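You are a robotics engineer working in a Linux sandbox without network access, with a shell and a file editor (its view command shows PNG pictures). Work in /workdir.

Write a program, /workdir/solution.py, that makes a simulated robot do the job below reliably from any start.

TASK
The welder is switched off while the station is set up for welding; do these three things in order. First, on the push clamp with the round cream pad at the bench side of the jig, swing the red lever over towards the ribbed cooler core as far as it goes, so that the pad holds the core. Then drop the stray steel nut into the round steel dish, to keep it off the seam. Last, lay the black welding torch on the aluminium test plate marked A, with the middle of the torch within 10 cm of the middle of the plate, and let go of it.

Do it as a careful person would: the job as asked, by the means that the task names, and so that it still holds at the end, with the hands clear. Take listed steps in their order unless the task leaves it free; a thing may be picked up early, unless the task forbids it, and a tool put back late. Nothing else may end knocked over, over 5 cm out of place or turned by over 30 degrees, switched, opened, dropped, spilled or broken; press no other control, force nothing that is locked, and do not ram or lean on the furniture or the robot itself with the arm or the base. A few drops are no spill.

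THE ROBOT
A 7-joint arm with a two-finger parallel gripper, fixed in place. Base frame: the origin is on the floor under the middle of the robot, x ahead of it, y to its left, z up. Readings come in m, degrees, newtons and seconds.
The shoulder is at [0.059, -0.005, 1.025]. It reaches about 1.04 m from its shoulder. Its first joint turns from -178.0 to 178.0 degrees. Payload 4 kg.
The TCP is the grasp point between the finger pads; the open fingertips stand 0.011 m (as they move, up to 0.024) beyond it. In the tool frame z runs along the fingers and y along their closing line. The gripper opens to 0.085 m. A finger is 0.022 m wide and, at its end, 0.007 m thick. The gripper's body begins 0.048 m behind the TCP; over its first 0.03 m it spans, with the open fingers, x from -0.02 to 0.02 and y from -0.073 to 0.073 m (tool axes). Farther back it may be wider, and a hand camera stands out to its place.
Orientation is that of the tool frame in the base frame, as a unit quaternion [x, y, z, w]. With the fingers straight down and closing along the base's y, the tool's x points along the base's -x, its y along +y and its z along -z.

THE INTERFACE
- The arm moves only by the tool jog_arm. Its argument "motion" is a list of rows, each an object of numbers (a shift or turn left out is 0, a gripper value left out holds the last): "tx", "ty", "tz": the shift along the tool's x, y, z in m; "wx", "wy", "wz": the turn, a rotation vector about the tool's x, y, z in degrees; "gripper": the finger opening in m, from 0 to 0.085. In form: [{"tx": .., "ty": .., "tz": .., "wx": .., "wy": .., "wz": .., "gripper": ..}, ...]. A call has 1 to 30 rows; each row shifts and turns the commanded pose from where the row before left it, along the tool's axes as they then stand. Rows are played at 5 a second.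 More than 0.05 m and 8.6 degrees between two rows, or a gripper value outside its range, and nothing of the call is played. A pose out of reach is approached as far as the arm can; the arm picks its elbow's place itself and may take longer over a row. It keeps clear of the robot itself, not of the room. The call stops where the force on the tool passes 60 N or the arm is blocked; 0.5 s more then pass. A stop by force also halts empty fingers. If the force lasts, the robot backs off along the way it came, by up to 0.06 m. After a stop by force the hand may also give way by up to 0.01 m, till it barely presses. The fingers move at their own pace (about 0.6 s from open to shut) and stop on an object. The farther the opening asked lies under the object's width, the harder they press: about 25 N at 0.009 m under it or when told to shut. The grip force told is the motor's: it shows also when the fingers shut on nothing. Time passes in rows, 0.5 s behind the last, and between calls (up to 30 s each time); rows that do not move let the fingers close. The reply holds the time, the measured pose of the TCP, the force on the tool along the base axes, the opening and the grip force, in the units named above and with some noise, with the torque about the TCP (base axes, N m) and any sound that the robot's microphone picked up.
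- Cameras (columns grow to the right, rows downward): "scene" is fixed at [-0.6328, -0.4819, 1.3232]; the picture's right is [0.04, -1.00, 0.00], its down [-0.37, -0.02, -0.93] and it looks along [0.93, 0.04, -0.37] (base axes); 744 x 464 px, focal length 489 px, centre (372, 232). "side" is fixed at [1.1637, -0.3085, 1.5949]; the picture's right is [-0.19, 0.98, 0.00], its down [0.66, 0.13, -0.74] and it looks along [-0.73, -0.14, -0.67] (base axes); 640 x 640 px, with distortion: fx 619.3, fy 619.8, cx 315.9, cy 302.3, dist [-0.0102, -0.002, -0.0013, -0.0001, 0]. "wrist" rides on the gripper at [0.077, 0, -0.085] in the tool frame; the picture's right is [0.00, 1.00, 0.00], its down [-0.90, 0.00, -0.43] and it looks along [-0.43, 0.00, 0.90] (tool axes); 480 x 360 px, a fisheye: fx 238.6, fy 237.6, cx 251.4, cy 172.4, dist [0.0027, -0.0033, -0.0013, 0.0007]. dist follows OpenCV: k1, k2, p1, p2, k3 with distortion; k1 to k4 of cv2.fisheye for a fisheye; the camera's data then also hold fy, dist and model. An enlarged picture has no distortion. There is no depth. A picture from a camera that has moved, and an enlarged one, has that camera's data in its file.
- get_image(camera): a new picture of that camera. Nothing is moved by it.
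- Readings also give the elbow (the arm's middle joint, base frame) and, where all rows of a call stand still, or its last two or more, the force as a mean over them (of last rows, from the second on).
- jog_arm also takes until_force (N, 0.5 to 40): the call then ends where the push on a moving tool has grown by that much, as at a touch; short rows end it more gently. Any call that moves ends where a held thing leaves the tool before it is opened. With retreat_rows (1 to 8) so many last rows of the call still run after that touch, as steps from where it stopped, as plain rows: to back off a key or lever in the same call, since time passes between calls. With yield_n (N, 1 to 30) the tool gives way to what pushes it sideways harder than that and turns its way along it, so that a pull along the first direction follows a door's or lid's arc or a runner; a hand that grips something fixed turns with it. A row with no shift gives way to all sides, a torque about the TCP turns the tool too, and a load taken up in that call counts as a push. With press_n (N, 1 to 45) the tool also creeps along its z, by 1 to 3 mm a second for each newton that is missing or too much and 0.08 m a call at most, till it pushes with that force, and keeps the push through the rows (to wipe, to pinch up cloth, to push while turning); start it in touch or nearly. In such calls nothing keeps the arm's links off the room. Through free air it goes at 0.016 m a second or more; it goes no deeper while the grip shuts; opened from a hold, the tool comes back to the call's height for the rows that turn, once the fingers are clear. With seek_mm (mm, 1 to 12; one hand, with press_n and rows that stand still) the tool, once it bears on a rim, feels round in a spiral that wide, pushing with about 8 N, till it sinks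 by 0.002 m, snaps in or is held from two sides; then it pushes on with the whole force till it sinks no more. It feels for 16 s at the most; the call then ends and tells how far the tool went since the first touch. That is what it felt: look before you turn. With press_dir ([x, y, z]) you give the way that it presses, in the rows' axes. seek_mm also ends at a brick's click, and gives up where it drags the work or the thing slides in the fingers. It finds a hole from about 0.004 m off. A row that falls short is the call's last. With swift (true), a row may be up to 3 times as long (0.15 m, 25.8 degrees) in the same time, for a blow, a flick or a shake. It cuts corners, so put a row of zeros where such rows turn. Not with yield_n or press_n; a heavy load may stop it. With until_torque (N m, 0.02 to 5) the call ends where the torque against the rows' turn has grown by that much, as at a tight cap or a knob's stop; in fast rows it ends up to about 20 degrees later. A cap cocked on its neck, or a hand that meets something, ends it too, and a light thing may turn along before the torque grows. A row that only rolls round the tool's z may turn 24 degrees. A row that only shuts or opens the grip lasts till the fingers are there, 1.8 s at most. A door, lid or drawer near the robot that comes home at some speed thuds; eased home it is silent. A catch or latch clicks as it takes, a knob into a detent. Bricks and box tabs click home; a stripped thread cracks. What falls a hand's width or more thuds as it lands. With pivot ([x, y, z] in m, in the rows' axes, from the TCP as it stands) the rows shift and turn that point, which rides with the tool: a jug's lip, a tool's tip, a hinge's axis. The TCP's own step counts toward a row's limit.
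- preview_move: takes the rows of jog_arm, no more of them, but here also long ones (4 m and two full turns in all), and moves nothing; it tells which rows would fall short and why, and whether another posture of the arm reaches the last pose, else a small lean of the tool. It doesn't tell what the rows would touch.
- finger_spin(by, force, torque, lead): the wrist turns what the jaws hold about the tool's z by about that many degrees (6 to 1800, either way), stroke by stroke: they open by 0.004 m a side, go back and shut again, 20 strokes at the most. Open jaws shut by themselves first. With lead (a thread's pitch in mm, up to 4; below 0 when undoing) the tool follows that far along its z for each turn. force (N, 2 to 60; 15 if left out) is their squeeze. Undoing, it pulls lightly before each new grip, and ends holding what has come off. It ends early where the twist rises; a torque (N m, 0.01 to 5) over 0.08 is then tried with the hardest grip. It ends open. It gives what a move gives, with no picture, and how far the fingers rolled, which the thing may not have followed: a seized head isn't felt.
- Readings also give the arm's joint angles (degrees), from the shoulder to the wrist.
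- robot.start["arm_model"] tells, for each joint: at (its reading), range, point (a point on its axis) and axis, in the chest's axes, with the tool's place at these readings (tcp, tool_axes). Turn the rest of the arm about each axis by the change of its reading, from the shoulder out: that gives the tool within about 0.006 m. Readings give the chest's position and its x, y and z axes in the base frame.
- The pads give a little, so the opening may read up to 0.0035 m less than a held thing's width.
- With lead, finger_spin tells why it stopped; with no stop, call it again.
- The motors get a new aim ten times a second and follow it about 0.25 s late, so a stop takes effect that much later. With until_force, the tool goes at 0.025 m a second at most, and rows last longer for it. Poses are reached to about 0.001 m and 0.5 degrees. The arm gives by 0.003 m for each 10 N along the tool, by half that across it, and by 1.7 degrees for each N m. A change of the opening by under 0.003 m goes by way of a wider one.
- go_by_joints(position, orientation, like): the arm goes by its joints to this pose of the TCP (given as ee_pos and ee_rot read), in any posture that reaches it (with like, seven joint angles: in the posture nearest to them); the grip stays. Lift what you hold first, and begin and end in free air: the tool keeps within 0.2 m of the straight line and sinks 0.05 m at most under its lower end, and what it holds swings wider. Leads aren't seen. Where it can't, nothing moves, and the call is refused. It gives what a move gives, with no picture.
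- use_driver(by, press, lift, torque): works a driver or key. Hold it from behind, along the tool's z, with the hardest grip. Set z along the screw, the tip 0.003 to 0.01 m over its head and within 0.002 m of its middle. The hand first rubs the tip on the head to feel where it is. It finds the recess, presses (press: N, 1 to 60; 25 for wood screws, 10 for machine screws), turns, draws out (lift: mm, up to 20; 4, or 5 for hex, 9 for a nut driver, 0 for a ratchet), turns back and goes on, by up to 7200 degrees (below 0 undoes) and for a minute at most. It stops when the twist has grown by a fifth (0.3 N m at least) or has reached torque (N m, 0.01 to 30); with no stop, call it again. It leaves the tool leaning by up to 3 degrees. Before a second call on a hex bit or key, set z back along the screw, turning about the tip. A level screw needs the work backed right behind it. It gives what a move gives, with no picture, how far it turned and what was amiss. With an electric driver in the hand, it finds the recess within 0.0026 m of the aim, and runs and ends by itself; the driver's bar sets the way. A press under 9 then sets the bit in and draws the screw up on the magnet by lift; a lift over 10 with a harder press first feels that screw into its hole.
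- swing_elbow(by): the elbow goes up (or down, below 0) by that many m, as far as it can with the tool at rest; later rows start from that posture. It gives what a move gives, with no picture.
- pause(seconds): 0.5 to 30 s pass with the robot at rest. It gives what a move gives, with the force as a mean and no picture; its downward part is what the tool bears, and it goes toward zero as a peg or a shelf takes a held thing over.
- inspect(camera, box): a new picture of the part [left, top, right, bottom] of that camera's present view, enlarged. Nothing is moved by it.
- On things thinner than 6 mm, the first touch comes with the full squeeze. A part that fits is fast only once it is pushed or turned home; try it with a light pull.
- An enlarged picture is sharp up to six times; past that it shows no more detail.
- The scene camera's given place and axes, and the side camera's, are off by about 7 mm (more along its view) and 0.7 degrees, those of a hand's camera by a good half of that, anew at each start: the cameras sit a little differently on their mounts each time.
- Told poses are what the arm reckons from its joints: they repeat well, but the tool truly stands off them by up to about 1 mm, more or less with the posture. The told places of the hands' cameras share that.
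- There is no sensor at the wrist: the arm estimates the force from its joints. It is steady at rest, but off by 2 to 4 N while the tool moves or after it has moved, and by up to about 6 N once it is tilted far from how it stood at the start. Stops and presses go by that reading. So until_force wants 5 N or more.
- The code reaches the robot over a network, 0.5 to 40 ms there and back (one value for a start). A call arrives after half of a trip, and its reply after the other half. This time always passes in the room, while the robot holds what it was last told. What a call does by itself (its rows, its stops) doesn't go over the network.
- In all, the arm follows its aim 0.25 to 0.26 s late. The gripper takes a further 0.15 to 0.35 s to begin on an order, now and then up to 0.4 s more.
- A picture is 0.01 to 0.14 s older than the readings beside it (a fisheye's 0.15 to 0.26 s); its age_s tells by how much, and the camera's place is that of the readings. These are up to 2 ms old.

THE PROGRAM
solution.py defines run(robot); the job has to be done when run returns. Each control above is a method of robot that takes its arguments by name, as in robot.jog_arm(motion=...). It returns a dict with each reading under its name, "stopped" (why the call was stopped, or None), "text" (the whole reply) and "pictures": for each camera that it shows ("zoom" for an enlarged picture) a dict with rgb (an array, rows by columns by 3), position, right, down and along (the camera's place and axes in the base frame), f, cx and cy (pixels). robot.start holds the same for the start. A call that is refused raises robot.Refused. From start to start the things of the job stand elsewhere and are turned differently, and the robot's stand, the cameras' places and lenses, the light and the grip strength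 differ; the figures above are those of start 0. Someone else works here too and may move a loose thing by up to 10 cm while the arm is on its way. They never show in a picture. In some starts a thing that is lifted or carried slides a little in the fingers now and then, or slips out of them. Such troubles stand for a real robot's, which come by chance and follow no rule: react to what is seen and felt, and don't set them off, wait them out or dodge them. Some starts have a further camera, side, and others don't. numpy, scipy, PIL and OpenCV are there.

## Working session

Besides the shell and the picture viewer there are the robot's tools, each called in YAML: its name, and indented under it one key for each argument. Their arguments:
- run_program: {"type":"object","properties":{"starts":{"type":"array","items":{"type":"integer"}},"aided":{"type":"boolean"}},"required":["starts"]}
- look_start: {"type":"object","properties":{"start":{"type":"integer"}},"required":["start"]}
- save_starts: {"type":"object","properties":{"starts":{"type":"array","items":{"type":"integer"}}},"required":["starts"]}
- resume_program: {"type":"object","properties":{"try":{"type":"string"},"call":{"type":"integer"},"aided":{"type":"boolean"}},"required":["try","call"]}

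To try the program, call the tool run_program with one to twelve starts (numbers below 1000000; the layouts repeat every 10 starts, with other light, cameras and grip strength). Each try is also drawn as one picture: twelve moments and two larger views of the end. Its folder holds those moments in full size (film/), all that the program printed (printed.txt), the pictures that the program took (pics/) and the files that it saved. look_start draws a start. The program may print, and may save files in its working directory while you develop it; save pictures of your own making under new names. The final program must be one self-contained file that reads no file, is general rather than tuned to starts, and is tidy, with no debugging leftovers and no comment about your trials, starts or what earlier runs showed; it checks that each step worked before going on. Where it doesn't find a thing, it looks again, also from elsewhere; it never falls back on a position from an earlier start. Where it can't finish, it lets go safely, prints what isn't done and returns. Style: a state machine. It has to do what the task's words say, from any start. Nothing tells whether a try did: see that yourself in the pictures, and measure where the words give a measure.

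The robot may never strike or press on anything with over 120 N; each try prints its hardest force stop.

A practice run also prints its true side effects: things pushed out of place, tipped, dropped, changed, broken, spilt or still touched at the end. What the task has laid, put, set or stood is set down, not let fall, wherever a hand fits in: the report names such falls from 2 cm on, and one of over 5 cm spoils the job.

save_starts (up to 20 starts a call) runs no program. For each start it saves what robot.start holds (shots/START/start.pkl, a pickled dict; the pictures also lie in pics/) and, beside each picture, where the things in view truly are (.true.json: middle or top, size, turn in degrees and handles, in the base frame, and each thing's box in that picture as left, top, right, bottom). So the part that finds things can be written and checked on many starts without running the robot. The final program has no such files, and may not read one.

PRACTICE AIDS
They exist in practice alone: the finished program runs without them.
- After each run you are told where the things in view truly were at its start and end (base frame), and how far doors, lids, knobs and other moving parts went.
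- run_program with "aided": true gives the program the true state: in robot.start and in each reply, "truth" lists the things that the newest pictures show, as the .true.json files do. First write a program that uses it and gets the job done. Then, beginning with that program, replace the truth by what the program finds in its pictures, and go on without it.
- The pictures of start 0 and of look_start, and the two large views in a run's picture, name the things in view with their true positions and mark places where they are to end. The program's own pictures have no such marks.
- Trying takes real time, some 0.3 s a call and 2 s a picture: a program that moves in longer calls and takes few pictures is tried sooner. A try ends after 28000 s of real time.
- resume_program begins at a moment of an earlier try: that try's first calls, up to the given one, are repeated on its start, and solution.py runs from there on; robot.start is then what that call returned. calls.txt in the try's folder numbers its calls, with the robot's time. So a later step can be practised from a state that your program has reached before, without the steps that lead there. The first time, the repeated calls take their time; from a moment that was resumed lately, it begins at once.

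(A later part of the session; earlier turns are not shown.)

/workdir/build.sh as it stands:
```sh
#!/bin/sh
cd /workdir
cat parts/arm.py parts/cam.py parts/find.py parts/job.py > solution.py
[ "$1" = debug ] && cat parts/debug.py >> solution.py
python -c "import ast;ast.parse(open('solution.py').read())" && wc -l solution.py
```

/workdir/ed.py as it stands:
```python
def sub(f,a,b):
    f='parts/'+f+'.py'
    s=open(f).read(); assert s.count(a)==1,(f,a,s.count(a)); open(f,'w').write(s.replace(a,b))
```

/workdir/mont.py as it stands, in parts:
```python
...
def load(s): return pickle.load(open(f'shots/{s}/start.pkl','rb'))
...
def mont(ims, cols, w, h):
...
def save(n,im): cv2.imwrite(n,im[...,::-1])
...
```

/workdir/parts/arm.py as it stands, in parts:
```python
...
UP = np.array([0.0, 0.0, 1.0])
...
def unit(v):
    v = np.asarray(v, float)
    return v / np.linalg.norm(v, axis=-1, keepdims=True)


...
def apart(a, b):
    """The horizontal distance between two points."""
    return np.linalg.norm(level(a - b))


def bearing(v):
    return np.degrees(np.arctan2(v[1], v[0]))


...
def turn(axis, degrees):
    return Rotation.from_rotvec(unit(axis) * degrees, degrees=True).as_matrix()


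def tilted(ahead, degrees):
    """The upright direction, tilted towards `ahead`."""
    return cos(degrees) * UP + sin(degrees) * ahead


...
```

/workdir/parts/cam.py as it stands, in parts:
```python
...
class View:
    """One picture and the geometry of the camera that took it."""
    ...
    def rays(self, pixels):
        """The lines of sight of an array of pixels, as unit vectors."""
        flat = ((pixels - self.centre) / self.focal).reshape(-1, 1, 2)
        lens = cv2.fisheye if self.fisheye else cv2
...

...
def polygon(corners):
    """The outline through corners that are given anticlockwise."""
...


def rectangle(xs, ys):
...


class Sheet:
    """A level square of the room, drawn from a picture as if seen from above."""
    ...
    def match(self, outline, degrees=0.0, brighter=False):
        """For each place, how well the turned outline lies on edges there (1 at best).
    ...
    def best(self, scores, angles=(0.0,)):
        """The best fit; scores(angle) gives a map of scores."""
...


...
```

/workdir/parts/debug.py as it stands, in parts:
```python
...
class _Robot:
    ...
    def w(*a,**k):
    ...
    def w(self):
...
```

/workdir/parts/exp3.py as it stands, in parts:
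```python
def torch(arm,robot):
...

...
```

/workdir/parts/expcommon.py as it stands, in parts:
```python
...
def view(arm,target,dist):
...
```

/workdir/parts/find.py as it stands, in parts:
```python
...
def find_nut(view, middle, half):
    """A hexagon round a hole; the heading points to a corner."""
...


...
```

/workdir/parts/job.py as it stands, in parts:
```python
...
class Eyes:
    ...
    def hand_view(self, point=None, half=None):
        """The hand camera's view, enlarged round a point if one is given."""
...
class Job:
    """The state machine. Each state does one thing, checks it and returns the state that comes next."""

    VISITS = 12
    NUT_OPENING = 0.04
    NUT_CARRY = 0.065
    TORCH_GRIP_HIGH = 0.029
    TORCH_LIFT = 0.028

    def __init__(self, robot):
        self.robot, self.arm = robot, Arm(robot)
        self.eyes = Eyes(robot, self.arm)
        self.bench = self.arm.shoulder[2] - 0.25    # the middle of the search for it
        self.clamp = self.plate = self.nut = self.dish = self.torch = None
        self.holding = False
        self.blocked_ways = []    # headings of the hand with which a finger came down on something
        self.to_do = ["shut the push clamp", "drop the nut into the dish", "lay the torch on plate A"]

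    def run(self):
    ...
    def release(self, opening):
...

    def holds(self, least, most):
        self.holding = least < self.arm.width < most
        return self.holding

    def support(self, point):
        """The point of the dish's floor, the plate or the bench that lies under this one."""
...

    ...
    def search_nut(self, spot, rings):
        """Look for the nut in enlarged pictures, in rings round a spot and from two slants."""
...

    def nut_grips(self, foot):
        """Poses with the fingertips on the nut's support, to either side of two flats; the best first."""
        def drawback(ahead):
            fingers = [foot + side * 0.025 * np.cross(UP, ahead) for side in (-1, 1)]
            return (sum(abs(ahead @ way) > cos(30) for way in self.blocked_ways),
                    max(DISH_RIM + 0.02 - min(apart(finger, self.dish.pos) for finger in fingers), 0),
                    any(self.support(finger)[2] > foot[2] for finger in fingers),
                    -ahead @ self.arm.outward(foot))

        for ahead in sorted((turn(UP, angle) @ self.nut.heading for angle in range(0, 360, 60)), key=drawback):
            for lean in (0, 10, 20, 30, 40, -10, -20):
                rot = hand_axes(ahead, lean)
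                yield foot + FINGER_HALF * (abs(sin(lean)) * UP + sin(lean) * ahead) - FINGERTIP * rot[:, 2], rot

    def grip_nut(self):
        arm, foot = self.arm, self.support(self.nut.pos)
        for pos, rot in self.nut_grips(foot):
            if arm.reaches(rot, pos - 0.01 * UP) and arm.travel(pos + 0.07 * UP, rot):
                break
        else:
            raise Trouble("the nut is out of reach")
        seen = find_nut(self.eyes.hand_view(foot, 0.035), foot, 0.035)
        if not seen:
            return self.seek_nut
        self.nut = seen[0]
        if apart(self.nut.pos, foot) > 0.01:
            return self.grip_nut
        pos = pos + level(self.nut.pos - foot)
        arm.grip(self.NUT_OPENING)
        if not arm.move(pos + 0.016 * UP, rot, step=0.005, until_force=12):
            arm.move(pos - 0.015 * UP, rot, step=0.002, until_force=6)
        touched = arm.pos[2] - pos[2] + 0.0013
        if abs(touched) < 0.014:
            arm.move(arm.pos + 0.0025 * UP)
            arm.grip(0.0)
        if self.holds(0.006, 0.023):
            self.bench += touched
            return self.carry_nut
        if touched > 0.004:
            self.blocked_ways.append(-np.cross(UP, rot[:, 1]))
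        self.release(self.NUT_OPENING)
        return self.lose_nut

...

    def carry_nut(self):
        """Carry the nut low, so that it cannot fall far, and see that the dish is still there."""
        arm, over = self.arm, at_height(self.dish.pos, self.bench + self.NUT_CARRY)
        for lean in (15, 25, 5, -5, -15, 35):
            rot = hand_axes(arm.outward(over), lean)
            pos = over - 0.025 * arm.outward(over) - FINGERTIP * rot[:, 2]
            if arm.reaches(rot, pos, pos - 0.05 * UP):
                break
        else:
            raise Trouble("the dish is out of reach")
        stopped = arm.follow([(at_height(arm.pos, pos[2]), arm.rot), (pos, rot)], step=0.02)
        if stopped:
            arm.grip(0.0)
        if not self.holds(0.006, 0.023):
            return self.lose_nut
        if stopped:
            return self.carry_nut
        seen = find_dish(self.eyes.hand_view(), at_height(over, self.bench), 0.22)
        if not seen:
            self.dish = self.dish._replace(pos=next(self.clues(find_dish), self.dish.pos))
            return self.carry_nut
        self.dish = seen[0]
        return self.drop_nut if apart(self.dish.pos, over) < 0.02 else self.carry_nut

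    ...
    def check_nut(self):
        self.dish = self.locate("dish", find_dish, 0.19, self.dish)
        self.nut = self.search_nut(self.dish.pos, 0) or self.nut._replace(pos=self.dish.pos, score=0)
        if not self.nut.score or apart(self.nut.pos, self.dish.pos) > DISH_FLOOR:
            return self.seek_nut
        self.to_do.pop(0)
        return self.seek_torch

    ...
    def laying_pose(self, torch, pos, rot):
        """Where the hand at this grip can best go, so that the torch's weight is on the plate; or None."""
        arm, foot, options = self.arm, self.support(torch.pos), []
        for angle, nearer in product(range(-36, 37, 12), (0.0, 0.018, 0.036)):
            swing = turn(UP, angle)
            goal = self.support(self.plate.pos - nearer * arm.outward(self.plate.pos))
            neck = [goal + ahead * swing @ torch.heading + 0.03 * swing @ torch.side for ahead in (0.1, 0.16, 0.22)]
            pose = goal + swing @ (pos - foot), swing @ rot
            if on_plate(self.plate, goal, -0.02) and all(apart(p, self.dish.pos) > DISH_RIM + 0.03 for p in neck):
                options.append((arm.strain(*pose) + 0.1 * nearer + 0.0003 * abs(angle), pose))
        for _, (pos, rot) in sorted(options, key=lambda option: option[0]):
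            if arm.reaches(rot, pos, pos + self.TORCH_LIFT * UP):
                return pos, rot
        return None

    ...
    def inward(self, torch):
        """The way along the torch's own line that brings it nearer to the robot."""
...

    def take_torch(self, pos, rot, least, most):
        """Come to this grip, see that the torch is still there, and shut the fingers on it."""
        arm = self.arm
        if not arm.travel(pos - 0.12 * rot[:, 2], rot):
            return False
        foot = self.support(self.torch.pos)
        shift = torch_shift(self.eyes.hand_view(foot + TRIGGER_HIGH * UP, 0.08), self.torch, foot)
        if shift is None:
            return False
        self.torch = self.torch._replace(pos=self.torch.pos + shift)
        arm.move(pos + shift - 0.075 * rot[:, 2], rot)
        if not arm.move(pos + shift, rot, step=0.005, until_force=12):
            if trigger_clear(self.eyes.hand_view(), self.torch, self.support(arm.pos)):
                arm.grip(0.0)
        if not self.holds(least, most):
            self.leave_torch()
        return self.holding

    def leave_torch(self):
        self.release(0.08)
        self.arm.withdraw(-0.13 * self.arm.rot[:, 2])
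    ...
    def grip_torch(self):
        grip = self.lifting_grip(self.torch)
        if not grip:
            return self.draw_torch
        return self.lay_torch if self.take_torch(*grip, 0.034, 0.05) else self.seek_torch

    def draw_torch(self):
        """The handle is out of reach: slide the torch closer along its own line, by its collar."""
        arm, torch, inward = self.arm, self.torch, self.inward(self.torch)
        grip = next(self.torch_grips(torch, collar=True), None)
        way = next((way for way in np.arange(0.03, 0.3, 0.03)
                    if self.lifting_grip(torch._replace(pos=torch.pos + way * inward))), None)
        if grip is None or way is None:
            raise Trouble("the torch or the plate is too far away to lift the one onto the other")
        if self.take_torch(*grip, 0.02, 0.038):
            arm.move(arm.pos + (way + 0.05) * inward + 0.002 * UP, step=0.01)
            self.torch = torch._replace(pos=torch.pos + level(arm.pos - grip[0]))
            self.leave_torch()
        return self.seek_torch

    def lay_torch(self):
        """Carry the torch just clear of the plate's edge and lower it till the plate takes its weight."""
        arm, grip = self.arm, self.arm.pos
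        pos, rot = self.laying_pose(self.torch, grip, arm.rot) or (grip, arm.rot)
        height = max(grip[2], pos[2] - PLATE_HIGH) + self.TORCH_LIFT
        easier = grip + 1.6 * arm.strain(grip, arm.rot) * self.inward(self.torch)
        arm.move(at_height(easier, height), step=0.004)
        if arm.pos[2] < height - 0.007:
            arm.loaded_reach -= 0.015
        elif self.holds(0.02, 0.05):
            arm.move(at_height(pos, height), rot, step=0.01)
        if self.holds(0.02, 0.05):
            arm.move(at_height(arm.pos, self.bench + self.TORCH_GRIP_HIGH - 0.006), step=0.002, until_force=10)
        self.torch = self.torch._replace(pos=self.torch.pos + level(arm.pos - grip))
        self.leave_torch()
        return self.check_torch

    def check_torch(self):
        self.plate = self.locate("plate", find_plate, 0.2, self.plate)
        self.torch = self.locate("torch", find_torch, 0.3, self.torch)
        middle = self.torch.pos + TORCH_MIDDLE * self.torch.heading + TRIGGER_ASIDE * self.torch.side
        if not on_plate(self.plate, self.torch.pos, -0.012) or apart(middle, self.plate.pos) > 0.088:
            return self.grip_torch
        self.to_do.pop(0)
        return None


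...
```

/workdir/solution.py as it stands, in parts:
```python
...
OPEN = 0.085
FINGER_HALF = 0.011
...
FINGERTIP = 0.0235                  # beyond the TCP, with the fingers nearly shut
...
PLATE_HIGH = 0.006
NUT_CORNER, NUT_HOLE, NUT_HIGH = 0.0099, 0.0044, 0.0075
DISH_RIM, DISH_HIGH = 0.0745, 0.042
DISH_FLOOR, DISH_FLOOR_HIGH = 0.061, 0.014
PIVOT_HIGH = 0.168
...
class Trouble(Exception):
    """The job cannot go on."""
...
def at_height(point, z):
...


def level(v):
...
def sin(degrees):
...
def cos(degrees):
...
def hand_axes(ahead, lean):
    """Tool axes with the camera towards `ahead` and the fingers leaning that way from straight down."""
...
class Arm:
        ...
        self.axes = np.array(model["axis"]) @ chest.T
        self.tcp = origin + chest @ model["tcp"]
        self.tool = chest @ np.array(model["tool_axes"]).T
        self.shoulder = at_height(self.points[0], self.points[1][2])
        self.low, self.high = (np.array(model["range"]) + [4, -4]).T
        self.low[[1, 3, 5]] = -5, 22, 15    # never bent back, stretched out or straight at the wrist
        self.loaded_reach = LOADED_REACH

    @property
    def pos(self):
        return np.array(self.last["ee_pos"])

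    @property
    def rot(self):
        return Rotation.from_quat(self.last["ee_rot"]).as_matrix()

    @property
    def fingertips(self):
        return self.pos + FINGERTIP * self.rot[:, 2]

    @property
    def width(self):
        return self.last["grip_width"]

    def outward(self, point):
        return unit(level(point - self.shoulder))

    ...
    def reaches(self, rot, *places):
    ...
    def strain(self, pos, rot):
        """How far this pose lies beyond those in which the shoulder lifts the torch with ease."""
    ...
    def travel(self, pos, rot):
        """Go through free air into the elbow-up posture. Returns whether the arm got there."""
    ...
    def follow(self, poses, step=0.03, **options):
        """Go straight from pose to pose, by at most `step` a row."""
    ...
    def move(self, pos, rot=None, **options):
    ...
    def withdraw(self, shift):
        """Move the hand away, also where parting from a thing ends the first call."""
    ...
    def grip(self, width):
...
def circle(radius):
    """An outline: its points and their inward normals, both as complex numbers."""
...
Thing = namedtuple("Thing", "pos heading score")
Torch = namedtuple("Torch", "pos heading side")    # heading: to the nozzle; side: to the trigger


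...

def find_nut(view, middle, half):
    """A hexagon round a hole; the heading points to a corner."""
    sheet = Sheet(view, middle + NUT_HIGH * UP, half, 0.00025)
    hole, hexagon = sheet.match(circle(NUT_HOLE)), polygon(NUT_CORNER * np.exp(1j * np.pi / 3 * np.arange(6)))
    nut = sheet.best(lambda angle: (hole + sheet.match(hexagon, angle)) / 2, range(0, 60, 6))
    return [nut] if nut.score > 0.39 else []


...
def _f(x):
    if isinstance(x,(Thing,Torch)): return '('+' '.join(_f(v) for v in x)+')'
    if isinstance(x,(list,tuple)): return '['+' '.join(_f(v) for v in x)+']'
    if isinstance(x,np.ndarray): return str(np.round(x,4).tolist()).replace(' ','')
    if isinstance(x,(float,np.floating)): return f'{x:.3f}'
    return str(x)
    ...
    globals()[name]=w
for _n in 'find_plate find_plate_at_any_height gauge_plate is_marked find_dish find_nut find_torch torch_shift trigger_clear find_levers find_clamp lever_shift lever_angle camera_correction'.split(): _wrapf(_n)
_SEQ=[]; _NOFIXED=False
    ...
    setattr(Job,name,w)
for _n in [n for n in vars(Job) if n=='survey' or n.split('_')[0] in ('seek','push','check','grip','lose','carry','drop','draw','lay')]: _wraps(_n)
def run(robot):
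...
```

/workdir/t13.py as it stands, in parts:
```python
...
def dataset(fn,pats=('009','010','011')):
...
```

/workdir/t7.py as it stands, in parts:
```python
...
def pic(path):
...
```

run_program:
  starts: [2,13,16]
  aided: true

```text
start 2: the program ran to its end; ended at 172 s after 106 calls; force stops 0; side effects: none; picture: runs/015_start2/film.png
truly, at the start (base frame, m): front push clamp lever middle [0.712, 0.393, 0.997], turned to 72.0 degrees (shut 0.0, open 72.0); nut middle [0.43, 0.03, 0.78], turned -90.0 degrees; steel parts dish middle [0.247, 0.381, 0.791], turned -80.0 degrees; welding torch middle [0.562, 0.149, 0.788], turned -145.0 degrees; aluminium test plate middle [0.43, 0.03, 0.773], turned -90.0 degrees
truly, at the end (base frame, m): front push clamp lever middle [0.712, 0.393, 0.997], turned to 72.0 degrees (shut 0.0, open 72.0); nut middle [0.255, 0.393, 0.792], turned 33.0 degrees; steel parts dish middle [0.247, 0.381, 0.791], turned -80.0 degrees; welding torch middle [0.562, 0.149, 0.788], turned -145.0 degrees; aluminium test plate middle [0.447, 0.028, 0.773], turned -90.0 degrees; gas nozzle middle [0.55, 0.312, 0.788], turned -145.0 degrees; torch trigger middle [0.557, 0.117, 0.788], slid to -0.0 (shut 0.0, open 0.005); pliers middle [0.472, 0.76, 0.778], turned -94.0 degrees
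truly, parts that move: front push clamp lever turns from 0 (shut) to 72 (open) degrees: 72 at the start, 72 to 72 on the way, 72 at the end; torch trigger slides from 0 (shut) to 5 (open) mm: -0 at the start, -0 to -0 on the way, -0 at the end
plate {'name': 'nut', 'centre': [0.445, 0.039, 0.784], 'size': [0.019, 0.016, 0.008], 'yaw': 3.0, 'tilt': 90, 'foot_top_z': [0.772, 0.796]}
w 0.0079
bench {'name': 'nut', 'centre': [0.37, 0.152, 0.778], 'size': [0.019, 0.016, 0.008], 'yaw': 86.0, 'tilt': 90, 'foot_top_z': [0.766, 0.79]}
w 0.0201
bench {'name': 'nut', 'centre': [0.322, 0.241, 0.778], 'size': [0.019, 0.016, 0.008], 'yaw': 76.0, 'tilt': 90, 'foot_top_z': [0.766, 0.79]}
w 0.0079
dish {'name': 'nut', 'centre': [0.255, 0.393, 0.792], 'size': [0.019, 0.016, 0.008], 'yaw': 33.0, 'tilt': 90, 'foot_top_z': [0.78, 0.804]}

start 13: the program ran to its end; ended at 179 s after 110 calls; force stops 0; side effects: none; picture: runs/015_start13/film.png
truly, at the start (base frame, m): front push clamp lever middle [0.712, 0.393, 0.997], turned to 72.0 degrees (shut 0.0, open 72.0); nut middle [0.43, 0.03, 0.78], turned -90.0 degrees; steel parts dish middle [0.286, 0.543, 0.791], turned 40.0 degrees; welding torch middle [0.562, 0.149, 0.788], turned -145.0 degrees; aluminium test plate middle [0.43, 0.03, 0.773], turned -90.0 degrees; abrasive sponge middle [0.27, -0.25, 0.786]
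truly, at the end (base frame, m): front push clamp lever middle [0.712, 0.393, 0.997], turned to 72.0 degrees (shut 0.0, open 72.0); nut middle [0.284, 0.537, 0.788], turned -127.0 degrees; steel parts dish middle [0.286, 0.543, 0.791], turned 40.0 degrees; welding torch middle [0.562, 0.149, 0.788], turned -145.0 degrees; aluminium test plate middle [0.433, 0.02, 0.773], turned -90.0 degrees; pliers middle [0.472, 0.76, 0.778], turned -94.0 degrees; wire brush middle [0.575, 0.75, 0.79], turned -86.0 degrees; gas nozzle middle [0.55, 0.312, 0.788], turned -145.0 degrees; rusty steel flat bar middle [0.65, 0.615, 0.772], turned -90.0 degrees
truly, parts that move: front push clamp lever turns from 0 (shut) to 72 (open) degrees: 72 at the start, 72 to 72 on the way, 72 at the end; torch trigger slides from 0 (shut) to 5 (open) mm: -0 at the start, -0 to -0 on the way, -0 at the end; front right clamp lever turns from 0 (shut) to 70 (open) degrees: 70 at the start, 70 to 70 on the way, 70 at the end; front right clamp bar turns from 0 (shut) to 116 (open) degrees: 116.2 at the start, 116.2 to 116.2 on the way, 116.2 at the end; front push clamp link turns from 0 (shut) to 36 (open) degrees: 36.2 at the start, 36.2 to 36.2 on the way, 36.2 at the end
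plate {'name': 'nut', 'centre': [0.46, 0.045, 0.78], 'size': [0.019, 0.016, 0.008], 'yaw': -91.0, 'tilt': 0, 'foot_top_z': [0.776, 0.784]}
w 0.0184
bench {'name': 'nut', 'centre': [0.381, 0.208, 0.774], 'size': [0.019, 0.016, 0.008], 'yaw': -134.0, 'tilt': 0, 'foot_top_z': [0.77, 0.778]}
w 0.018
bench {'name': 'nut', 'centre': [0.348, 0.338, 0.774], 'size': [0.019, 0.016, 0.008], 'yaw': -154.0, 'tilt': 0, 'foot_top_z': [0.77, 0.778]}
w 0.0184
dish {'name': 'nut', 'centre': [0.284, 0.537, 0.788], 'size': [0.019, 0.016, 0.008], 'yaw': -127.0, 'tilt': 0, 'foot_top_z': [0.784, 0.792]}

start 16: the program ran to its end; ended at 179 s after 110 calls; force stops 0; side effects: none; picture: runs/015_start16/film.png
truly, at the start (base frame, m): front push clamp lever middle [0.712, 0.393, 0.997], turned to 72.0 degrees (shut 0.0, open 72.0); nut middle [0.43, 0.03, 0.78], turned -90.0 degrees; steel parts dish middle [0.303, 0.602, 0.791], turned 159.0 degrees; welding torch middle [0.561, 0.149, 0.788], turned -145.0 degrees; aluminium test plate middle [0.43, 0.03, 0.773], turned -90.0 degrees; torch trigger middle [0.557, 0.117, 0.788], slid to -0.0 (shut 0.0, open 0.005)
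truly, at the end (base frame, m): front push clamp lever middle [0.712, 0.393, 0.997], turned to 72.0 degrees (shut 0.0, open 72.0); nut middle [0.32, 0.57, 0.788], turned -45.0 degrees; steel parts dish middle [0.303, 0.602, 0.791], turned 159.0 degrees; welding torch middle [0.561, 0.149, 0.788], turned -145.0 degrees; aluminium test plate middle [0.431, 0.018, 0.773], turned -90.0 degrees; pliers middle [0.472, 0.76, 0.778], turned -94.0 degrees; wire brush middle [0.575, 0.75, 0.79], turned -86.0 degrees; rusty steel flat bar middle [0.649, 0.615, 0.772], turned -90.0 degrees; gas nozzle middle [0.55, 0.312, 0.788], turned -145.0 degrees; arc switch middle [0.538, 0.935, 0.832], turned to 0.0 degrees (shut 0.0, open 60.0)
truly, parts that move: front push clamp lever turns from 0 (shut) to 72 (open) degrees: 72 at the start, 72 to 72 on the way, 72 at the end; torch trigger slides from 0 (shut) to 5 (open) mm: -0 at the start, -0 to -0 on the way, -0 at the end; front push clamp link turns from 0 (shut) to 36 (open) degrees: 36.2 at the start, 36.2 to 36.2 on the way, 36.2 at the end; front push clamp plunger slides from 0 (shut) to 35 (open) mm: 34.5 at the start, 34.5 to 34.5 on the way, 34.5 at the end; arc switch turns from 0 (shut) to 60 (open) degrees: 0 at the start, 0 to 0 on the way, 0 at the end
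plate {'name': 'nut', 'centre': [0.432, 0.036, 0.784], 'size': [0.019, 0.016, 0.008], 'yaw': 180.0, 'tilt': 90, 'foot_top_z': [0.772, 0.796]}
w 0.008
bench {'name': 'nut', 'centre': [0.384, 0.229, 0.778], 'size': [0.019, 0.016, 0.008], 'yaw': -76.0, 'tilt': 90, 'foot_top_z': [0.766, 0.79]}
w 0.0198
bench {'name': 'nut', 'centre': [0.367, 0.421, 0.774], 'size': [0.019, 0.016, 0.008], 'yaw': -67.0, 'tilt': 0, 'foot_top_z': [0.77, 0.778]}
w 0.0163
dish {'name': 'nut', 'centre': [0.32, 0.57, 0.788], 'size': [0.019, 0.016, 0.008], 'yaw': -45.0, 'tilt': 0, 'foot_top_z': [0.784, 0.792]}
```

```bash
cd /workdir && cat > t18.py <<'EOF'
from t7 import *
def stand_data(pat='01[5-9]'):
    D=[]
    for f in sorted(glob.glob(f'runs/{pat}*/stand.pkl')):
        for tag,kind,vd,tile,half,t in pickle.load(open(f,'rb')):
            v=View.__new__(View); v.__dict__=vd; D.append((f.split('/')[1][9:],tag,kind,v,tile,half,t))
    return D
if __name__=='__main__':
    ims=[]
    for s,tag,kind,v,tile,half,t in stand_data():
        if t['tilt']<45: continue
        c=np.array(t['centre']); S=Sheet(v,c,0.02,0.0002); u=unit(v.origin-c)
        ims.append((f"{s} sl{np.degrees(np.arccos(u[2])):.0f}",S.rgb))
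    print(len(ims)); save('v/a.png',mont(ims,6,200,200))
EOF
python t18.py
```

```text
17
```

View /workdir/v/a.png

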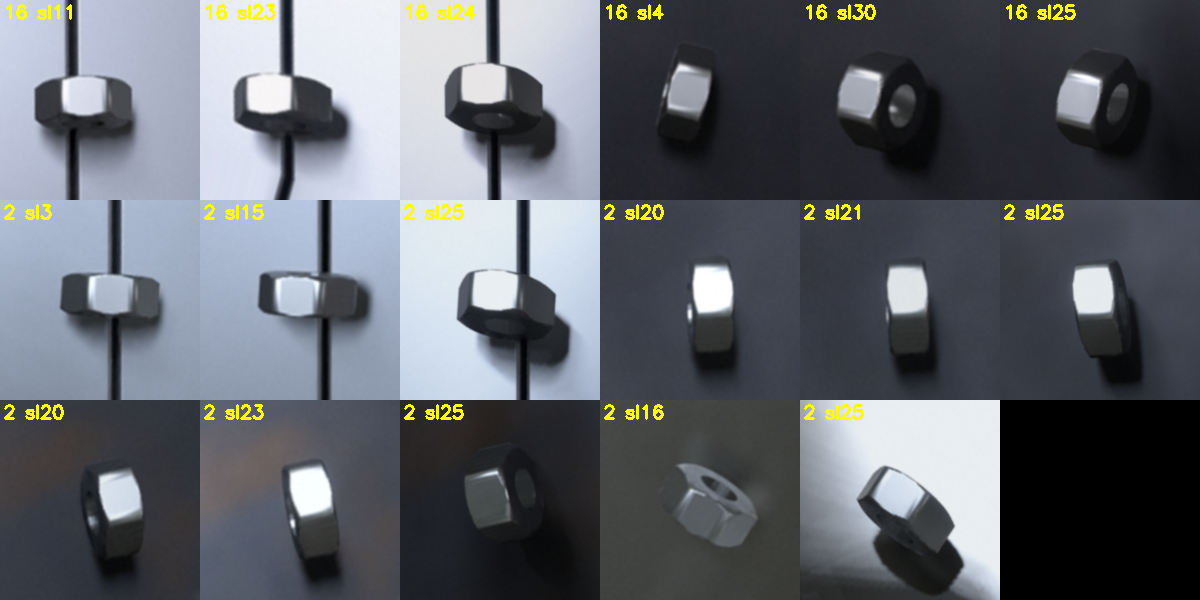

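```bash
cd /workdir && cat > t19.py <<'EOF'
from t18 import *
from t13 import dataset
import multiprocessing as mp
NUT_FLAT=0.0082
def standing_nut(heading, sight):
    side=np.cross(UP,heading)
    def thrown(r,angles,t):
        points=np.array([r*tilted(side,a)+e*heading for e in (-t,t) for a in angles])
        flat=points-sight*points[:,2:]/sight[2]
        hull=cv2.convexHull((flat[:,:2]*1000).astype(np.float32))[:,0]/1000
        return polygon(hull@[1,1j])
    return thrown(0.0094,(-30,30),0.0035),thrown(0.0094,range(30,360,60),0.0035)
def fit(view,middle,half,w=(0.5,0.5),br=True,pitch=0.00025):
    sheet=Sheet(view,middle+NUT_FLAT*UP,half,pitch); sight=view.origin-sheet.middle
    def scores(a):
        top,whole=standing_nut(turn(UP,a)[:,0],sight)
        return w[0]*sheet.match(top,brighter=br)+w[1]*sheet.match(whole)
    return sheet.best(scores,range(0,180,10))
V=[dict(w=(0.5,0.5),br=True),dict(w=(0.5,0.5),br=False),dict(w=(1,0),br=True),dict(w=(0.3,0.7),br=True)]
def pos(x):
    s,tag,kind,v,tile,half,t=x; o=[]
    for k in V:
        f=fit(v,tile,half,**k); o.append(f"{f.score:.2f}/{apart(f.pos,np.array(t['centre']))*1000:3.0f}")
    fl=find_nut(v,tile,half)
    return f"{s} {tag} {kind} tilt{t['tilt']} "+' '.join(o)+f" yaw {(bearing(f.heading)-t['yaw'])%180:.0f} flat {fl and round(fl[0].score,2)}"
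def neg(d):
    v=View(pic(d['f']),d['cor']); r=v.axes[2]; tile=v.origin+r*(d['bench']-v.origin[2])/r[2]
    fs=[fit(v,tile,0.065,**k) for k in V]
    return d['f'],d['cor'],d['score'],[(f.score,f.pos) for f in fs]
if __name__=='__main__':
    cv2.setNumThreads(1); print(mp.cpu_count())
    with mp.Pool() as p:
        for l in p.map(pos,stand_data()): print(l)
EOF
time python t19.py
```

```text
2
13 plate tile tilt0 0.44/  5 0.37/  5 0.56/  4 0.43/  5 yaw 1 flat 0.58
13 plate tile tilt0 0.36/ 65 0.37/ 69 0.56/ 53 0.37/ 68 yaw 1 flat 0.52
13 plate hover tilt0 0.45/  9 0.43/  5 0.58/ 10 0.45/  2 yaw 121 flat 0.76
13 bench tile tilt0 0.36/  5 0.38/  2 0.52/  5 0.36/  5 yaw 174 flat 0.9
13 bench tile tilt0 0.39/  8 0.43/  5 0.56/ 12 0.37/  3 yaw 64 flat 0.88
13 bench hover tilt0 0.35/  1 0.43/  5 0.61/ 10 0.40/  2 yaw 164 flat 0.88
13 bench tile tilt0 0.44/  1 0.45/  3 0.58/  8 0.43/  1 yaw 14 flat 0.87
13 bench tile tilt0 0.39/  7 0.40/  4 0.58/  8 0.37/  4 yaw 44 flat 0.88
13 bench hover tilt0 0.45/  1 0.43/  4 0.57/ 10 0.45/  2 yaw 24 flat 0.88
13 dish tile tilt0 0.36/ 75 0.37/ 67 0.51/  8 0.36/  4 yaw 17 flat 0.66
13 dish tile tilt0 0.36/  4 0.33/ 71 0.50/ 10 0.35/ 76 yaw 147 flat 0.54
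13 dish hover tilt0 0.34/ 10 0.31/  6 0.56/ 12 0.33/  6 yaw 87 flat 0.7
16 plate tile tilt90 0.75/  3 0.71/  3 0.85/  4 0.70/  3 yaw 90 flat []
16 plate tile tilt90 0.60/  4 0.55/  4 0.82/  5 0.54/  4 yaw 90 flat []
16 plate hover tilt90 0.70/  2 0.67/  2 0.83/  2 0.65/  2 yaw 90 flat []
16 bench tile tilt90 0.71/  3 0.67/  3 0.86/  4 0.65/  3 yaw 86 flat []
16 bench tile tilt90 0.68/  4 0.64/  4 0.86/  4 0.64/  4 yaw 86 flat []
16 bench hover tilt90 0.64/  1 0.60/  1 0.84/  1 0.56/  1 yaw 86 flat []
16 bench tile tilt0 0.28/  7 0.31/  2 0.50/  8 0.28/  4 yaw 27 flat 0.72
16 bench tile tilt0 0.35/  2 0.40/  3 0.50/  1 0.34/  4 yaw 7 flat 0.91
16 bench hover tilt0 0.39/  3 0.38/  3 0.56/  8 0.39/  2 yaw 107 flat 0.9
16 dish tile tilt0 0.32/  4 0.32/ 74 0.49/  9 0.30/ 69 yaw 65 flat 0.62
16 dish tile tilt0 0.29/ 53 0.37/  5 0.48/ 11 0.33/ 47 yaw 45 flat 0.69
16 dish hover tilt0 0.38/  6 0.44/  1 0.63/  9 0.38/  7 yaw 155 flat 0.77
2 plate tile tilt90 0.62/  2 0.59/  2 0.83/  2 0.57/  2 yaw 87 flat []
2 plate tile tilt90 0.67/  1 0.61/  1 0.81/  1 0.63/  1 yaw 87 flat 0.39
2 plate hover tilt90 0.66/  1 0.62/  1 0.82/  1 0.61/  1 yaw 87 flat 0.4
2 bench tile tilt90 0.67/  3 0.64/  3 0.87/  2 0.60/  2 yaw 94 flat []
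2 bench tile tilt90 0.69/  2 0.66/  2 0.87/  2 0.67/  2 yaw 94 flat []
2 bench hover tilt90 0.69/  1 0.66/  1 0.85/  1 0.64/  1 yaw 94 flat 0.4
2 bench tile tilt90 0.67/  3 0.62/  3 0.88/  3 0.59/  3 yaw 84 flat 0.42
2 bench tile tilt90 0.68/  3 0.65/  3 0.87/  2 0.63/  3 yaw 94 flat []
2 bench hover tilt90 0.45/  2 0.48/  2 0.59/  3 0.43/  2 yaw 104 flat []
2 dish tile tilt90 0.35/ 63 0.34/ 71 0.57/  0 0.35/ 64 yaw 177 flat []
2 dish hover tilt90 0.67/  2 0.62/  2 0.79/  2 0.62/  2 yaw 87 flat []
real	0m53.439s
user	1m36.972s
sys	0m1.609s
```

```bash
cd /workdir && cat > t19.py <<'EOF'
from t18 import *
from t13 import dataset
import multiprocessing as mp
def fit(view,middle,half,hw=(0.0046,0.0035)):
    sheet=Sheet(view,middle+0.0164*UP,half,0.00025)
    outline=rectangle(*np.outer(hw,[-1,1]))
    return sheet.best(lambda a:sheet.match(outline,a,brighter=True),range(0,180,10))
V=[(0.0046,0.0035),(0.0044,0.0036),(0.0044,0.0033),(0.0042,0.0035)]
def pos(x):
    s,tag,kind,v,tile,half,t=x; o=[]
    if t['tilt']<45: return ''
    for k in V:
        f=fit(v,tile,half,k); o.append(f"{f.score:.2f}/{apart(f.pos,np.array(t['centre']))*1000:3.0f}/{(bearing(f.heading)-t['yaw']+90)%180-90:3.0f}")
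    return f"{s} {tag} {kind} "+' '.join(o)+'\n'
def neg(d):
    v=View(pic(d['f']),d['cor']); r=v.rays(v.size[None]/2)[0]; tile=v.origin+r*(d['bench']-v.origin[2])/r[2]
    f=fit(v,tile,0.065 if np.linalg.norm(tile-v.origin)>0.26 else 0.035)
    return d['f'],d['cor'],d['score'],f.score,f.pos
if __name__=='__main__':
    cv2.setNumThreads(1)
    with mp.Pool() as p:
        print(''.join(p.map(pos,stand_data())))
        D=[d for d in dataset('find_nut',('009','010','011','012','013')) if not d['score'] or d['score']<0.45]; print(len(D))
        R=p.map(neg,D)
    pickle.dump(R,open('v/neg.pkl','wb'))
    nut=[r for r in R if 'start35' in r[0] and apart(r[4],np.array([0.3135,-0.244,0]))<0.01]; print(len(nut),np.round(sorted(r[3] for r in nut),2))
    R=sorted([r for r in R if not ('start35' in r[0] and apart(r[4],np.array([0.3135,-0.244,0]))<0.01)],key=lambda r:-r[3]); ims=[]; seen=[]
    for f,cor,_,sc,p in R:
        if any(apart(p,q)<0.004 for q in seen): continue
        seen.append(p); ims.append((f"{sc:.2f}",Sheet(View(pic(f),cor),p,0.02,0.0002).rgb))
        if len(ims)==18: break
    save('v/a.png',mont(ims,6,200,200))
EOF
time python t19.py
```

```text
16 plate tile 0.87/  4/  0 0.87/  4/  0 0.85/  4/  0 0.87/  4/  0
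16 plate tile 0.84/  4/  0 0.84/  4/  0 0.82/  4/  0 0.84/  4/  0
16 plate hover 0.84/  2/  0 0.84/  2/  0 0.83/  2/  0 0.85/  2/  0
16 bench tile 0.87/  3/ -4 0.87/  3/ -4 0.83/  3/ -4 0.84/  3/ -4
16 bench tile 0.87/  4/ -4 0.87/  4/  6 0.82/  4/  6 0.84/  4/  6
16 bench hover 0.88/  1/ -4 0.88/  1/  6 0.84/  1/  6 0.85/  1/  6
2 plate tile 0.84/  2/ -3 0.84/  2/ -3 0.80/  2/ -3 0.84/  2/ -3
2 plate tile 0.82/  2/  7 0.82/  2/ -3 0.80/  2/  7 0.84/  2/ -3
2 plate hover 0.80/  1/ -3 0.80/  1/ -3 0.80/  1/ -3 0.82/  1/ -3
2 bench tile 0.87/  2/  4 0.87/  2/  4 0.83/  2/  4 0.85/  2/  4
2 bench tile 0.87/  1/  4 0.87/  1/  4 0.83/  1/  4 0.85/  1/  4
2 bench hover 0.88/  1/  4 0.88/  1/  4 0.84/  1/  4 0.86/  1/  4
2 bench tile 0.89/  3/  4 0.88/  3/  4 0.85/  3/  4 0.86/  3/  4
2 bench tile 0.88/  2/  4 0.87/  2/  4 0.84/  2/  4 0.84/  2/  4
2 bench hover 0.64/  1/  4 0.67/  2/  4 0.64/  3/ 84 0.66/  3/ 84
2 dish tile 0.57/  1/-83 0.57/  1/ 87 0.57/  1/-83 0.53/  1/-83
2 dish hover 0.77/  2/ -3 0.78/  2/ -3 0.80/  2/ -3 0.81/  2/ -3

174
16 [0.77 0.78 0.78 0.78 0.81 0.81 0.81 0.81 0.85 0.85 0.85 0.85 0.85 0.85
 0.86 0.87]
real	0m56.456s
user	1m46.007s
sys	0m2.996s
```

View /workdir/v/a.png

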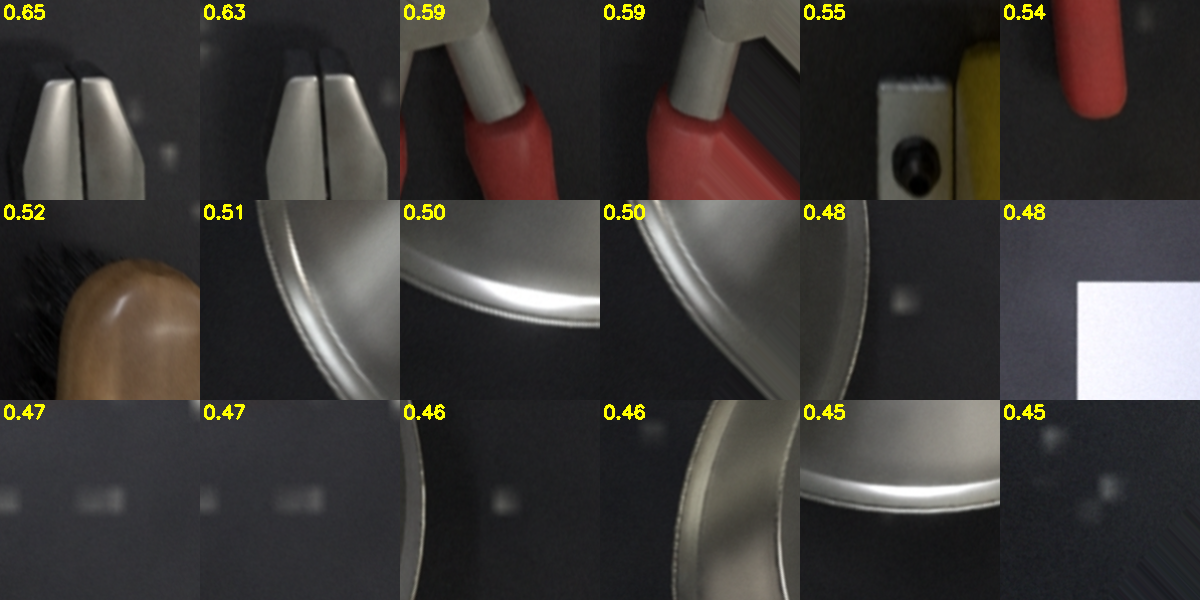

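```bash
cd /workdir && cp -r parts parts_013 && python - <<'EOF'
from ed import sub
sub('arm','''NUT_CORNER, NUT_HOLE, NUT_HIGH = 0.0099, 0.0044, 0.0075
''','''NUT_CORNER, NUT_HOLE, NUT_HIGH = 0.0099, 0.0044, 0.0075
NUT_FLAT_HALF, NUT_FLAT_HIGH = np.array([0.0044, 0.0036]), 0.0164    # the top of a nut that stands on its side
''')
sub('arm','''    def outward(self, point):''','''    @property
    def load(self):
        return -self.last["contact_force"][2]

    def on_axis(self, z):
        """The point of the tool's axis at this height."""
        return self.pos + (z - self.pos[2]) * self.rot[:, 2] / self.rot[2, 2]

    def outward(self, point):''')
sub('find','''Torch = namedtuple("Torch", "pos heading side")    # heading: to the nozzle; side: to the trigger
''','''Nut = namedtuple("Nut", "pos ways")                # ways: the headings of a hand that grips it squarely
Torch = namedtuple("Torch", "pos heading side")    # heading: to the nozzle; side: to the trigger
''')
sub('find','''def find_nut(view, middle, half):
    """A hexagon round a hole; the heading points to a corner."""
    sheet = Sheet(view, middle + NUT_HIGH * UP, half, 0.00025)
    hole, hexagon = sheet.match(circle(NUT_HOLE)), polygon(NUT_CORNER * np.exp(1j * np.pi / 3 * np.arange(6)))
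    nut = sheet.best(lambda angle: (hole + sheet.match(hexagon, angle)) / 2, range(0, 60, 6))
    return [nut] if nut.score > 0.39 else []
''','''def fit_lying_nut(view, middle, half):
    """A hexagon round a hole; the heading points to a corner."""
    sheet = Sheet(view, middle + NUT_HIGH * UP, half, 0.00025)
    hole, hexagon = sheet.match(circle(NUT_HOLE)), polygon(NUT_CORNER * np.exp(1j * np.pi / 3 * np.arange(6)))
    return sheet.best(lambda angle: (hole + sheet.match(hexagon, angle)) / 2, range(0, 60, 6))


def fit_standing_nut(view, middle, half):
    """A nut that stands on its side shows its top flat as a small bright rectangle."""
    sheet = Sheet(view, middle + NUT_FLAT_HIGH * UP, half, 0.00025)
    outline = rectangle(*np.outer(NUT_FLAT_HALF, [-1, 1]))
    return sheet.best(lambda angle: sheet.match(outline, angle, brighter=True), range(0, 180, 10))


def find_nut(view, middle, half):
    for fit, least, step in ((fit_lying_nut, 0.44, 60), (fit_standing_nut, 0.72, 90)):
        nut = fit(view, middle, half)
        if nut.score > least:
            return [Nut(nut.pos, [turn(UP, angle) @ nut.heading for angle in range(0, 360, step)])]
    return []
''')
sub('job','''    NUT_OPENING = 0.04
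''','''    NUT_OPENING = 0.04
    NUT_WIDTHS, HANDLE_WIDTHS, COLLAR_WIDTHS = (0.004, 0.023), (0.034, 0.05), (0.02, 0.038)
''')
sub('job','''    TORCH_LIFT = 0.028
''','''    TORCH_CARRY = 0.072    # so high that a torch which slips leaves the fingers and isn't dragged along
''')
sub('job','''        self.holding = False
        self.blocked_ways = []    # headings of the hand with which a finger came down on something
''','''        self.holding = False
        self.failed_ways = []     # headings of the hand with which the nut was not got
        self.gripped_at = None    # the hand's place when it shut on the torch
''')
sub('job','''    def holds(self, least, most):
        self.holding = least < self.arm.width < most
''','''    def holds(self, widths):
        self.holding = widths[0] < self.arm.width < widths[1]
''')
s=open('parts/job.py').read()
a=s.index('    def nut_grips'); b=s.index('    def carry_nut')
s=s[:a]+'''    def nut_grips(self, foot):
        """Poses with the fingertips on the nut's support, to either side of the nut; the best first."""
        def drawback(ahead):
            fingers = [foot + side * 0.025 * np.cross(UP, ahead) for side in (-1, 1)]
            return (sum(abs(ahead @ way) > cos(15) for way in self.failed_ways),
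                    any(self.support(finger)[2] > foot[2] for finger in fingers))

        if apart(foot, self.dish.pos) < DISH_RIM + 0.05:    # reach in under the rim
            ways = [turn(UP, angle) @ unit(level(self.dish.pos - foot)) for angle in (0, 20, -20)]
            leans = (25, 15, 5)
        else:
            ways = sorted(self.nut.ways, key=lambda way: -way @ self.arm.outward(foot))
            leans = (0, 10, 20, 30, 40, -10, -20)
        for ahead, lean in product(sorted(ways, key=drawback), leans):
            rot = hand_axes(ahead, lean)
            yield foot + FINGER_HALF * (abs(sin(lean)) * UP + sin(lean) * ahead) - FINGERTIP * rot[:, 2], rot

    def grip_nut(self):
        arm, foot = self.arm, self.support(self.nut.pos)
        for pos, rot in self.nut_grips(foot):
            if arm.reaches(rot, pos - 0.01 * UP) and arm.travel(pos - 0.075 * rot[:, 2], rot):
                break
        else:
            raise Trouble("the nut is out of reach")
        seen = find_nut(self.eyes.hand_view(foot, 0.035), foot, 0.035)
        if not seen:
            self.failed_ways.append(unit(level(rot[:, 0])))
            return self.seek_nut
        self.nut = seen[0]
        if apart(self.nut.pos, foot) > 0.01:
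            return self.grip_nut
        pos = pos + level(self.nut.pos - foot)
        arm.grip(self.NUT_OPENING)
        if not arm.move(pos + 0.016 * UP, rot, step=0.005, until_force=12):
            arm.move(pos - 0.015 * UP, rot, step=0.002, until_force=6)
        touched = arm.pos[2] - pos[2] + 0.0013
        if abs(touched) < 0.014:
            arm.move(arm.pos + 0.0025 * UP)
            arm.grip(0.0)
        if self.holds(self.NUT_WIDTHS):
            self.bench += touched
            return self.carry_nut
        self.failed_ways.append(unit(level(rot[:, 0])))
        self.release(self.NUT_OPENING)
        return self.lose_nut

    def lose_nut(self):
        self.nut = self.nut._replace(pos=self.arm.fingertips)
        self.arm.withdraw(-0.11 * self.arm.rot[:, 2])
        self.release(OPEN)
        return self.seek_nut

'''+s[b:]
s=s.replace('self.holds(0.006, 0.023)','self.holds(self.NUT_WIDTHS)')
open('parts/job.py','w').write(s)
sub('job','arm.follow([(at_height(arm.pos, pos[2]), arm.rot), (pos, rot)], step=0.02)','arm.follow([(arm.on_axis(pos[2]), arm.rot), (pos, rot)], step=0.02)')
sub('job','''        self.nut = self.search_nut(self.dish.pos, 0) or self.nut._replace(pos=self.dish.pos, score=0)
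        if not self.nut.score or apart(self.nut.pos, self.dish.pos) > DISH_FLOOR:
            return self.seek_nut
''','''        seen = self.search_nut(self.dish.pos, 0)
        if not seen or apart(seen.pos, self.dish.pos) > DISH_FLOOR:
            self.nut = self.nut._replace(pos=self.dish.pos)
            return self.seek_nut
''')
sub('job','arm.reaches(rot, pos, pos + self.TORCH_LIFT * UP)','arm.reaches(rot, pos, at_height(pos, self.bench + self.TORCH_CARRY))')
sub('job','def take_torch(self, pos, rot, least, most):','def take_torch(self, pos, rot, widths):')
sub('job','''        if not self.holds(least, most):
            self.leave_torch()
        return self.holding

    def leave_torch(self):
''','''        self.gripped_at = arm.pos
        if not self.holds(widths):
            self.leave_torch()
        return self.holding

    def leave_torch(self):
        self.torch = self.torch._replace(pos=self.torch.pos + level(self.arm.pos - self.gripped_at))
''')
sub('job','return self.lay_torch if self.take_torch(*grip, 0.034, 0.05) else self.seek_torch','return self.lift_torch if self.take_torch(*grip, self.HANDLE_WIDTHS) else self.seek_torch')
sub('job','''        if self.take_torch(*grip, 0.02, 0.038):
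            arm.move(arm.pos + (way + 0.05) * inward + 0.002 * UP, step=0.01)
            self.torch = torch._replace(pos=torch.pos + level(arm.pos - grip[0]))
''','''        if self.take_torch(*grip, self.COLLAR_WIDTHS):
            arm.move(arm.pos + (way + 0.05) * inward + 0.002 * UP, step=0.01)
''')
s=open('parts/job.py').read()
a=s.index('    def lay_torch'); b=s.index('    def check_torch')
s=s[:a]+'''    def lift_torch(self):
        """Lift the torch, inwards where it lies far out, and feel that its weight has come along."""
        arm, height, unloaded = self.arm, self.bench + self.TORCH_CARRY, self.arm.load
        easier = arm.pos + 1.6 * arm.strain(arm.pos, arm.rot) * self.inward(self.torch)
        arm.move(at_height(easier, height), step=0.004)
        if arm.pos[2] < height - 0.01:
            arm.loaded_reach -= 0.015
        elif self.holds(self.HANDLE_WIDTHS) and arm.load > unloaded + 4.5:
            return self.carry_torch
        return self.lay_torch

    def carry_torch(self):
        arm = self.arm
        pos, rot = self.laying_pose(self.torch, self.gripped_at, arm.rot) or (arm.pos, arm.rot)
        arm.move(at_height(pos, self.bench + self.TORCH_CARRY), rot, step=0.01)
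        return self.lay_torch

    def lay_torch(self):
        """Lower the torch till its weight is taken over, and let go."""
        arm = self.arm
        if self.holds(self.HANDLE_WIDTHS):
            arm.move(at_height(arm.pos, self.bench + self.TORCH_GRIP_HIGH - 0.006), step=0.002, until_force=10)
        self.leave_torch()
        return self.check_torch

'''+s[b:]
open('parts/job.py','w').write(s)
sub('debug',"'draw','lay')","'draw','lay','lift')")
sub('debug',"if isinstance(x,(Thing,Torch)):","if isinstance(x,Nut): return '('+_f(x.pos)+' '+_f(x.ways[0])+' '+str(len(x.ways))+')'\n    if isinstance(x,(Thing,Torch)):")
sub('debug',"find_dish find_nut ","find_dish find_nut fit_lying_nut fit_standing_nut ")
EOF
./build.sh debug; grep -n "blocked_ways\|TORCH_LIFT" solution.py; cat lv.sh; ./lv.sh 013 | cut -c1-200
```

```text
1071 solution.py
#!/bin/sh
for d in runs/$1_start*; do echo == $d; sed -n '/STATE push_lever/,/STATE seek_dish/p' $d/log.txt | grep "jog_a\|lever_\|STATE" | sed -E 's/ [rc]t[0-9.]+//; s/^ +//; s/, /,/g; s/stopped in row/STOP/; s/ q \[[^]]*\]//; s/#[0-9]+ jog_a t [0-9.]+//' | cut -c1-100 | grep "STOP\|lever_\|0.0[0-7]..\s*$"; done
== runs/013_start30
lever_shift -> [-0.0033,-0.0,0.0]
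 p [0.3956,-0.6165,1.0673] F [0.5,0.8,0.3] w 0.006 
 p [0.3931,-0.7871,1.0515] F [0.4,1.7,0.2] w 0.0041 
 p [0.3938,-0.8046,1.0357] F [0.3,2.1,0.3] w 0.0041 STOP 15: the force on the tool passed its limit 
lever_angle -> 53.224
== runs/013_start31
lever_shift -> [-0.0008,0.0,-0.0]
 p [0.393,-0.616,1.0696] F [-1.9,-2.7,2.1] w 0.0045 
 p [0.3904,-0.7855,1.0529] F [2.1,-1.4,2.7] w 0.0045 
 p [0.3912,-0.8061,1.0367] F [0.2,-0.2,2.6] w 0.0045 STOP 15: the force on the tool passed its limit
lever_angle -> 53.696
== runs/013_start32
lever_shift -> [-0.0,-0.001,0.0]
 p [0.62,0.3928,1.0676] F [1.2,-2.7,1.9] w 0.0052 
 p [0.7893,0.3909,1.0523] F [-2.2,-3.6,2.3] w 0.0052 
 p [0.8103,0.3906,1.0393] F [-4.2,-2.9,4.1] w 0.004 STOP 21: the force on the tool changed by as muc
lever_angle -> 53.116
== runs/013_start33
lever_shift -> [-0.0,-0.0008,-0.0]
 p [0.614,0.3944,1.0692] F [0.1,0.5,0.3] w 0.0051 
 p [0.7837,0.3923,1.0539] F [-2.5,1.0,2.2] w 0.0051 
 p [0.8058,0.3947,1.0372] F [-4.6,1.5,1.7] w 0.0041 STOP 23: the force on the tool changed by as muc
lever_angle -> 53.441
== runs/013_start34
lever_shift -> [0.0,0.0003,0.0]
 p [0.6157,0.2921,1.0697] F [-0.4,-1.5,0.5] w 0.0053 
 p [0.7847,0.2928,1.0534] F [-1.0,-0.2,2.4] w 0.0056 
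 p [0.8078,0.2915,1.0373] F [-3.7,-1.7,3.1] w 0.0043 STOP 20: the force on the tool changed by as mu
lever_angle -> 52.666
== runs/013_start35
lever_shift -> [0.0,0.0018,0.0]
 p [0.617,-0.4079,1.0699] F [-0.7,-1.9,1.8] w 0.0039 
 p [0.7878,-0.4046,1.0538] F [0.6,0.0,1.8] w 0.0039 
 p [0.8062,-0.4062,1.0363] F [-0.2,-1.3,2.4] w 0.0069 STOP 15: the force on the tool passed its limi
lever_angle -> 52.905
== runs/013_start36
lever_shift -> [-0.0,-0.0025,-0.0]
 p [0.6169,0.3932,1.0723] F [1.7,2.7,1.3] w 0.0044 
 p [0.7872,0.3902,1.0571] F [1.5,2.0,2.0] w 0.0044 
 p [0.8065,0.3924,1.037] F [-4.0,-2.0,3.7] w 0.0036 STOP 22: the force on the tool changed by as muc
lever_angle -> 52.882
== runs/013_start37
lever_shift -> [0.0,0.0034,0.0]
 p [0.6166,-0.3088,1.0697] F [-2.4,2.8,0.8] w 0.0053 
 p [0.7876,-0.3062,1.0537] F [-3.0,2.1,1.5] w 0.0053 
 p [0.8078,-0.3061,1.0382] F [-9.1,3.8,4.6] w 0.0053 STOP 22: the force on the tool changed by as mu
lever_angle -> 53.342
== runs/013_start38
lever_shift -> [-0.0,-0.0009,0.0]
 p [0.619,0.2944,1.0667] F [-0.7,1.6,1.8] w 0.0043 
 p [0.7893,0.2916,1.052] F [-3.9,0.8,3.8] w 0.0043 
 p [0.807,0.2915,1.0373] F [0.4,-0.4,3.9] w 0.0043 STOP 13: the force on the tool passed its limit a
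lever_angle -> 52.270
== runs/013_start39
lever_shift -> [-0.0,0.0008,0.0]
 p [0.6147,-0.3079,1.0693] F [-0.5,4.1,2.4] w 0.0038 
 p [0.7853,-0.3065,1.054] F [-1.6,2.9,3.6] w 0.0038 
 p [0.8065,-0.3076,1.0377] F [-5.6,4.8,5.7] w 0.0038 STOP 23: the force on the tool changed by as mu
lever_angle -> 51.717
```

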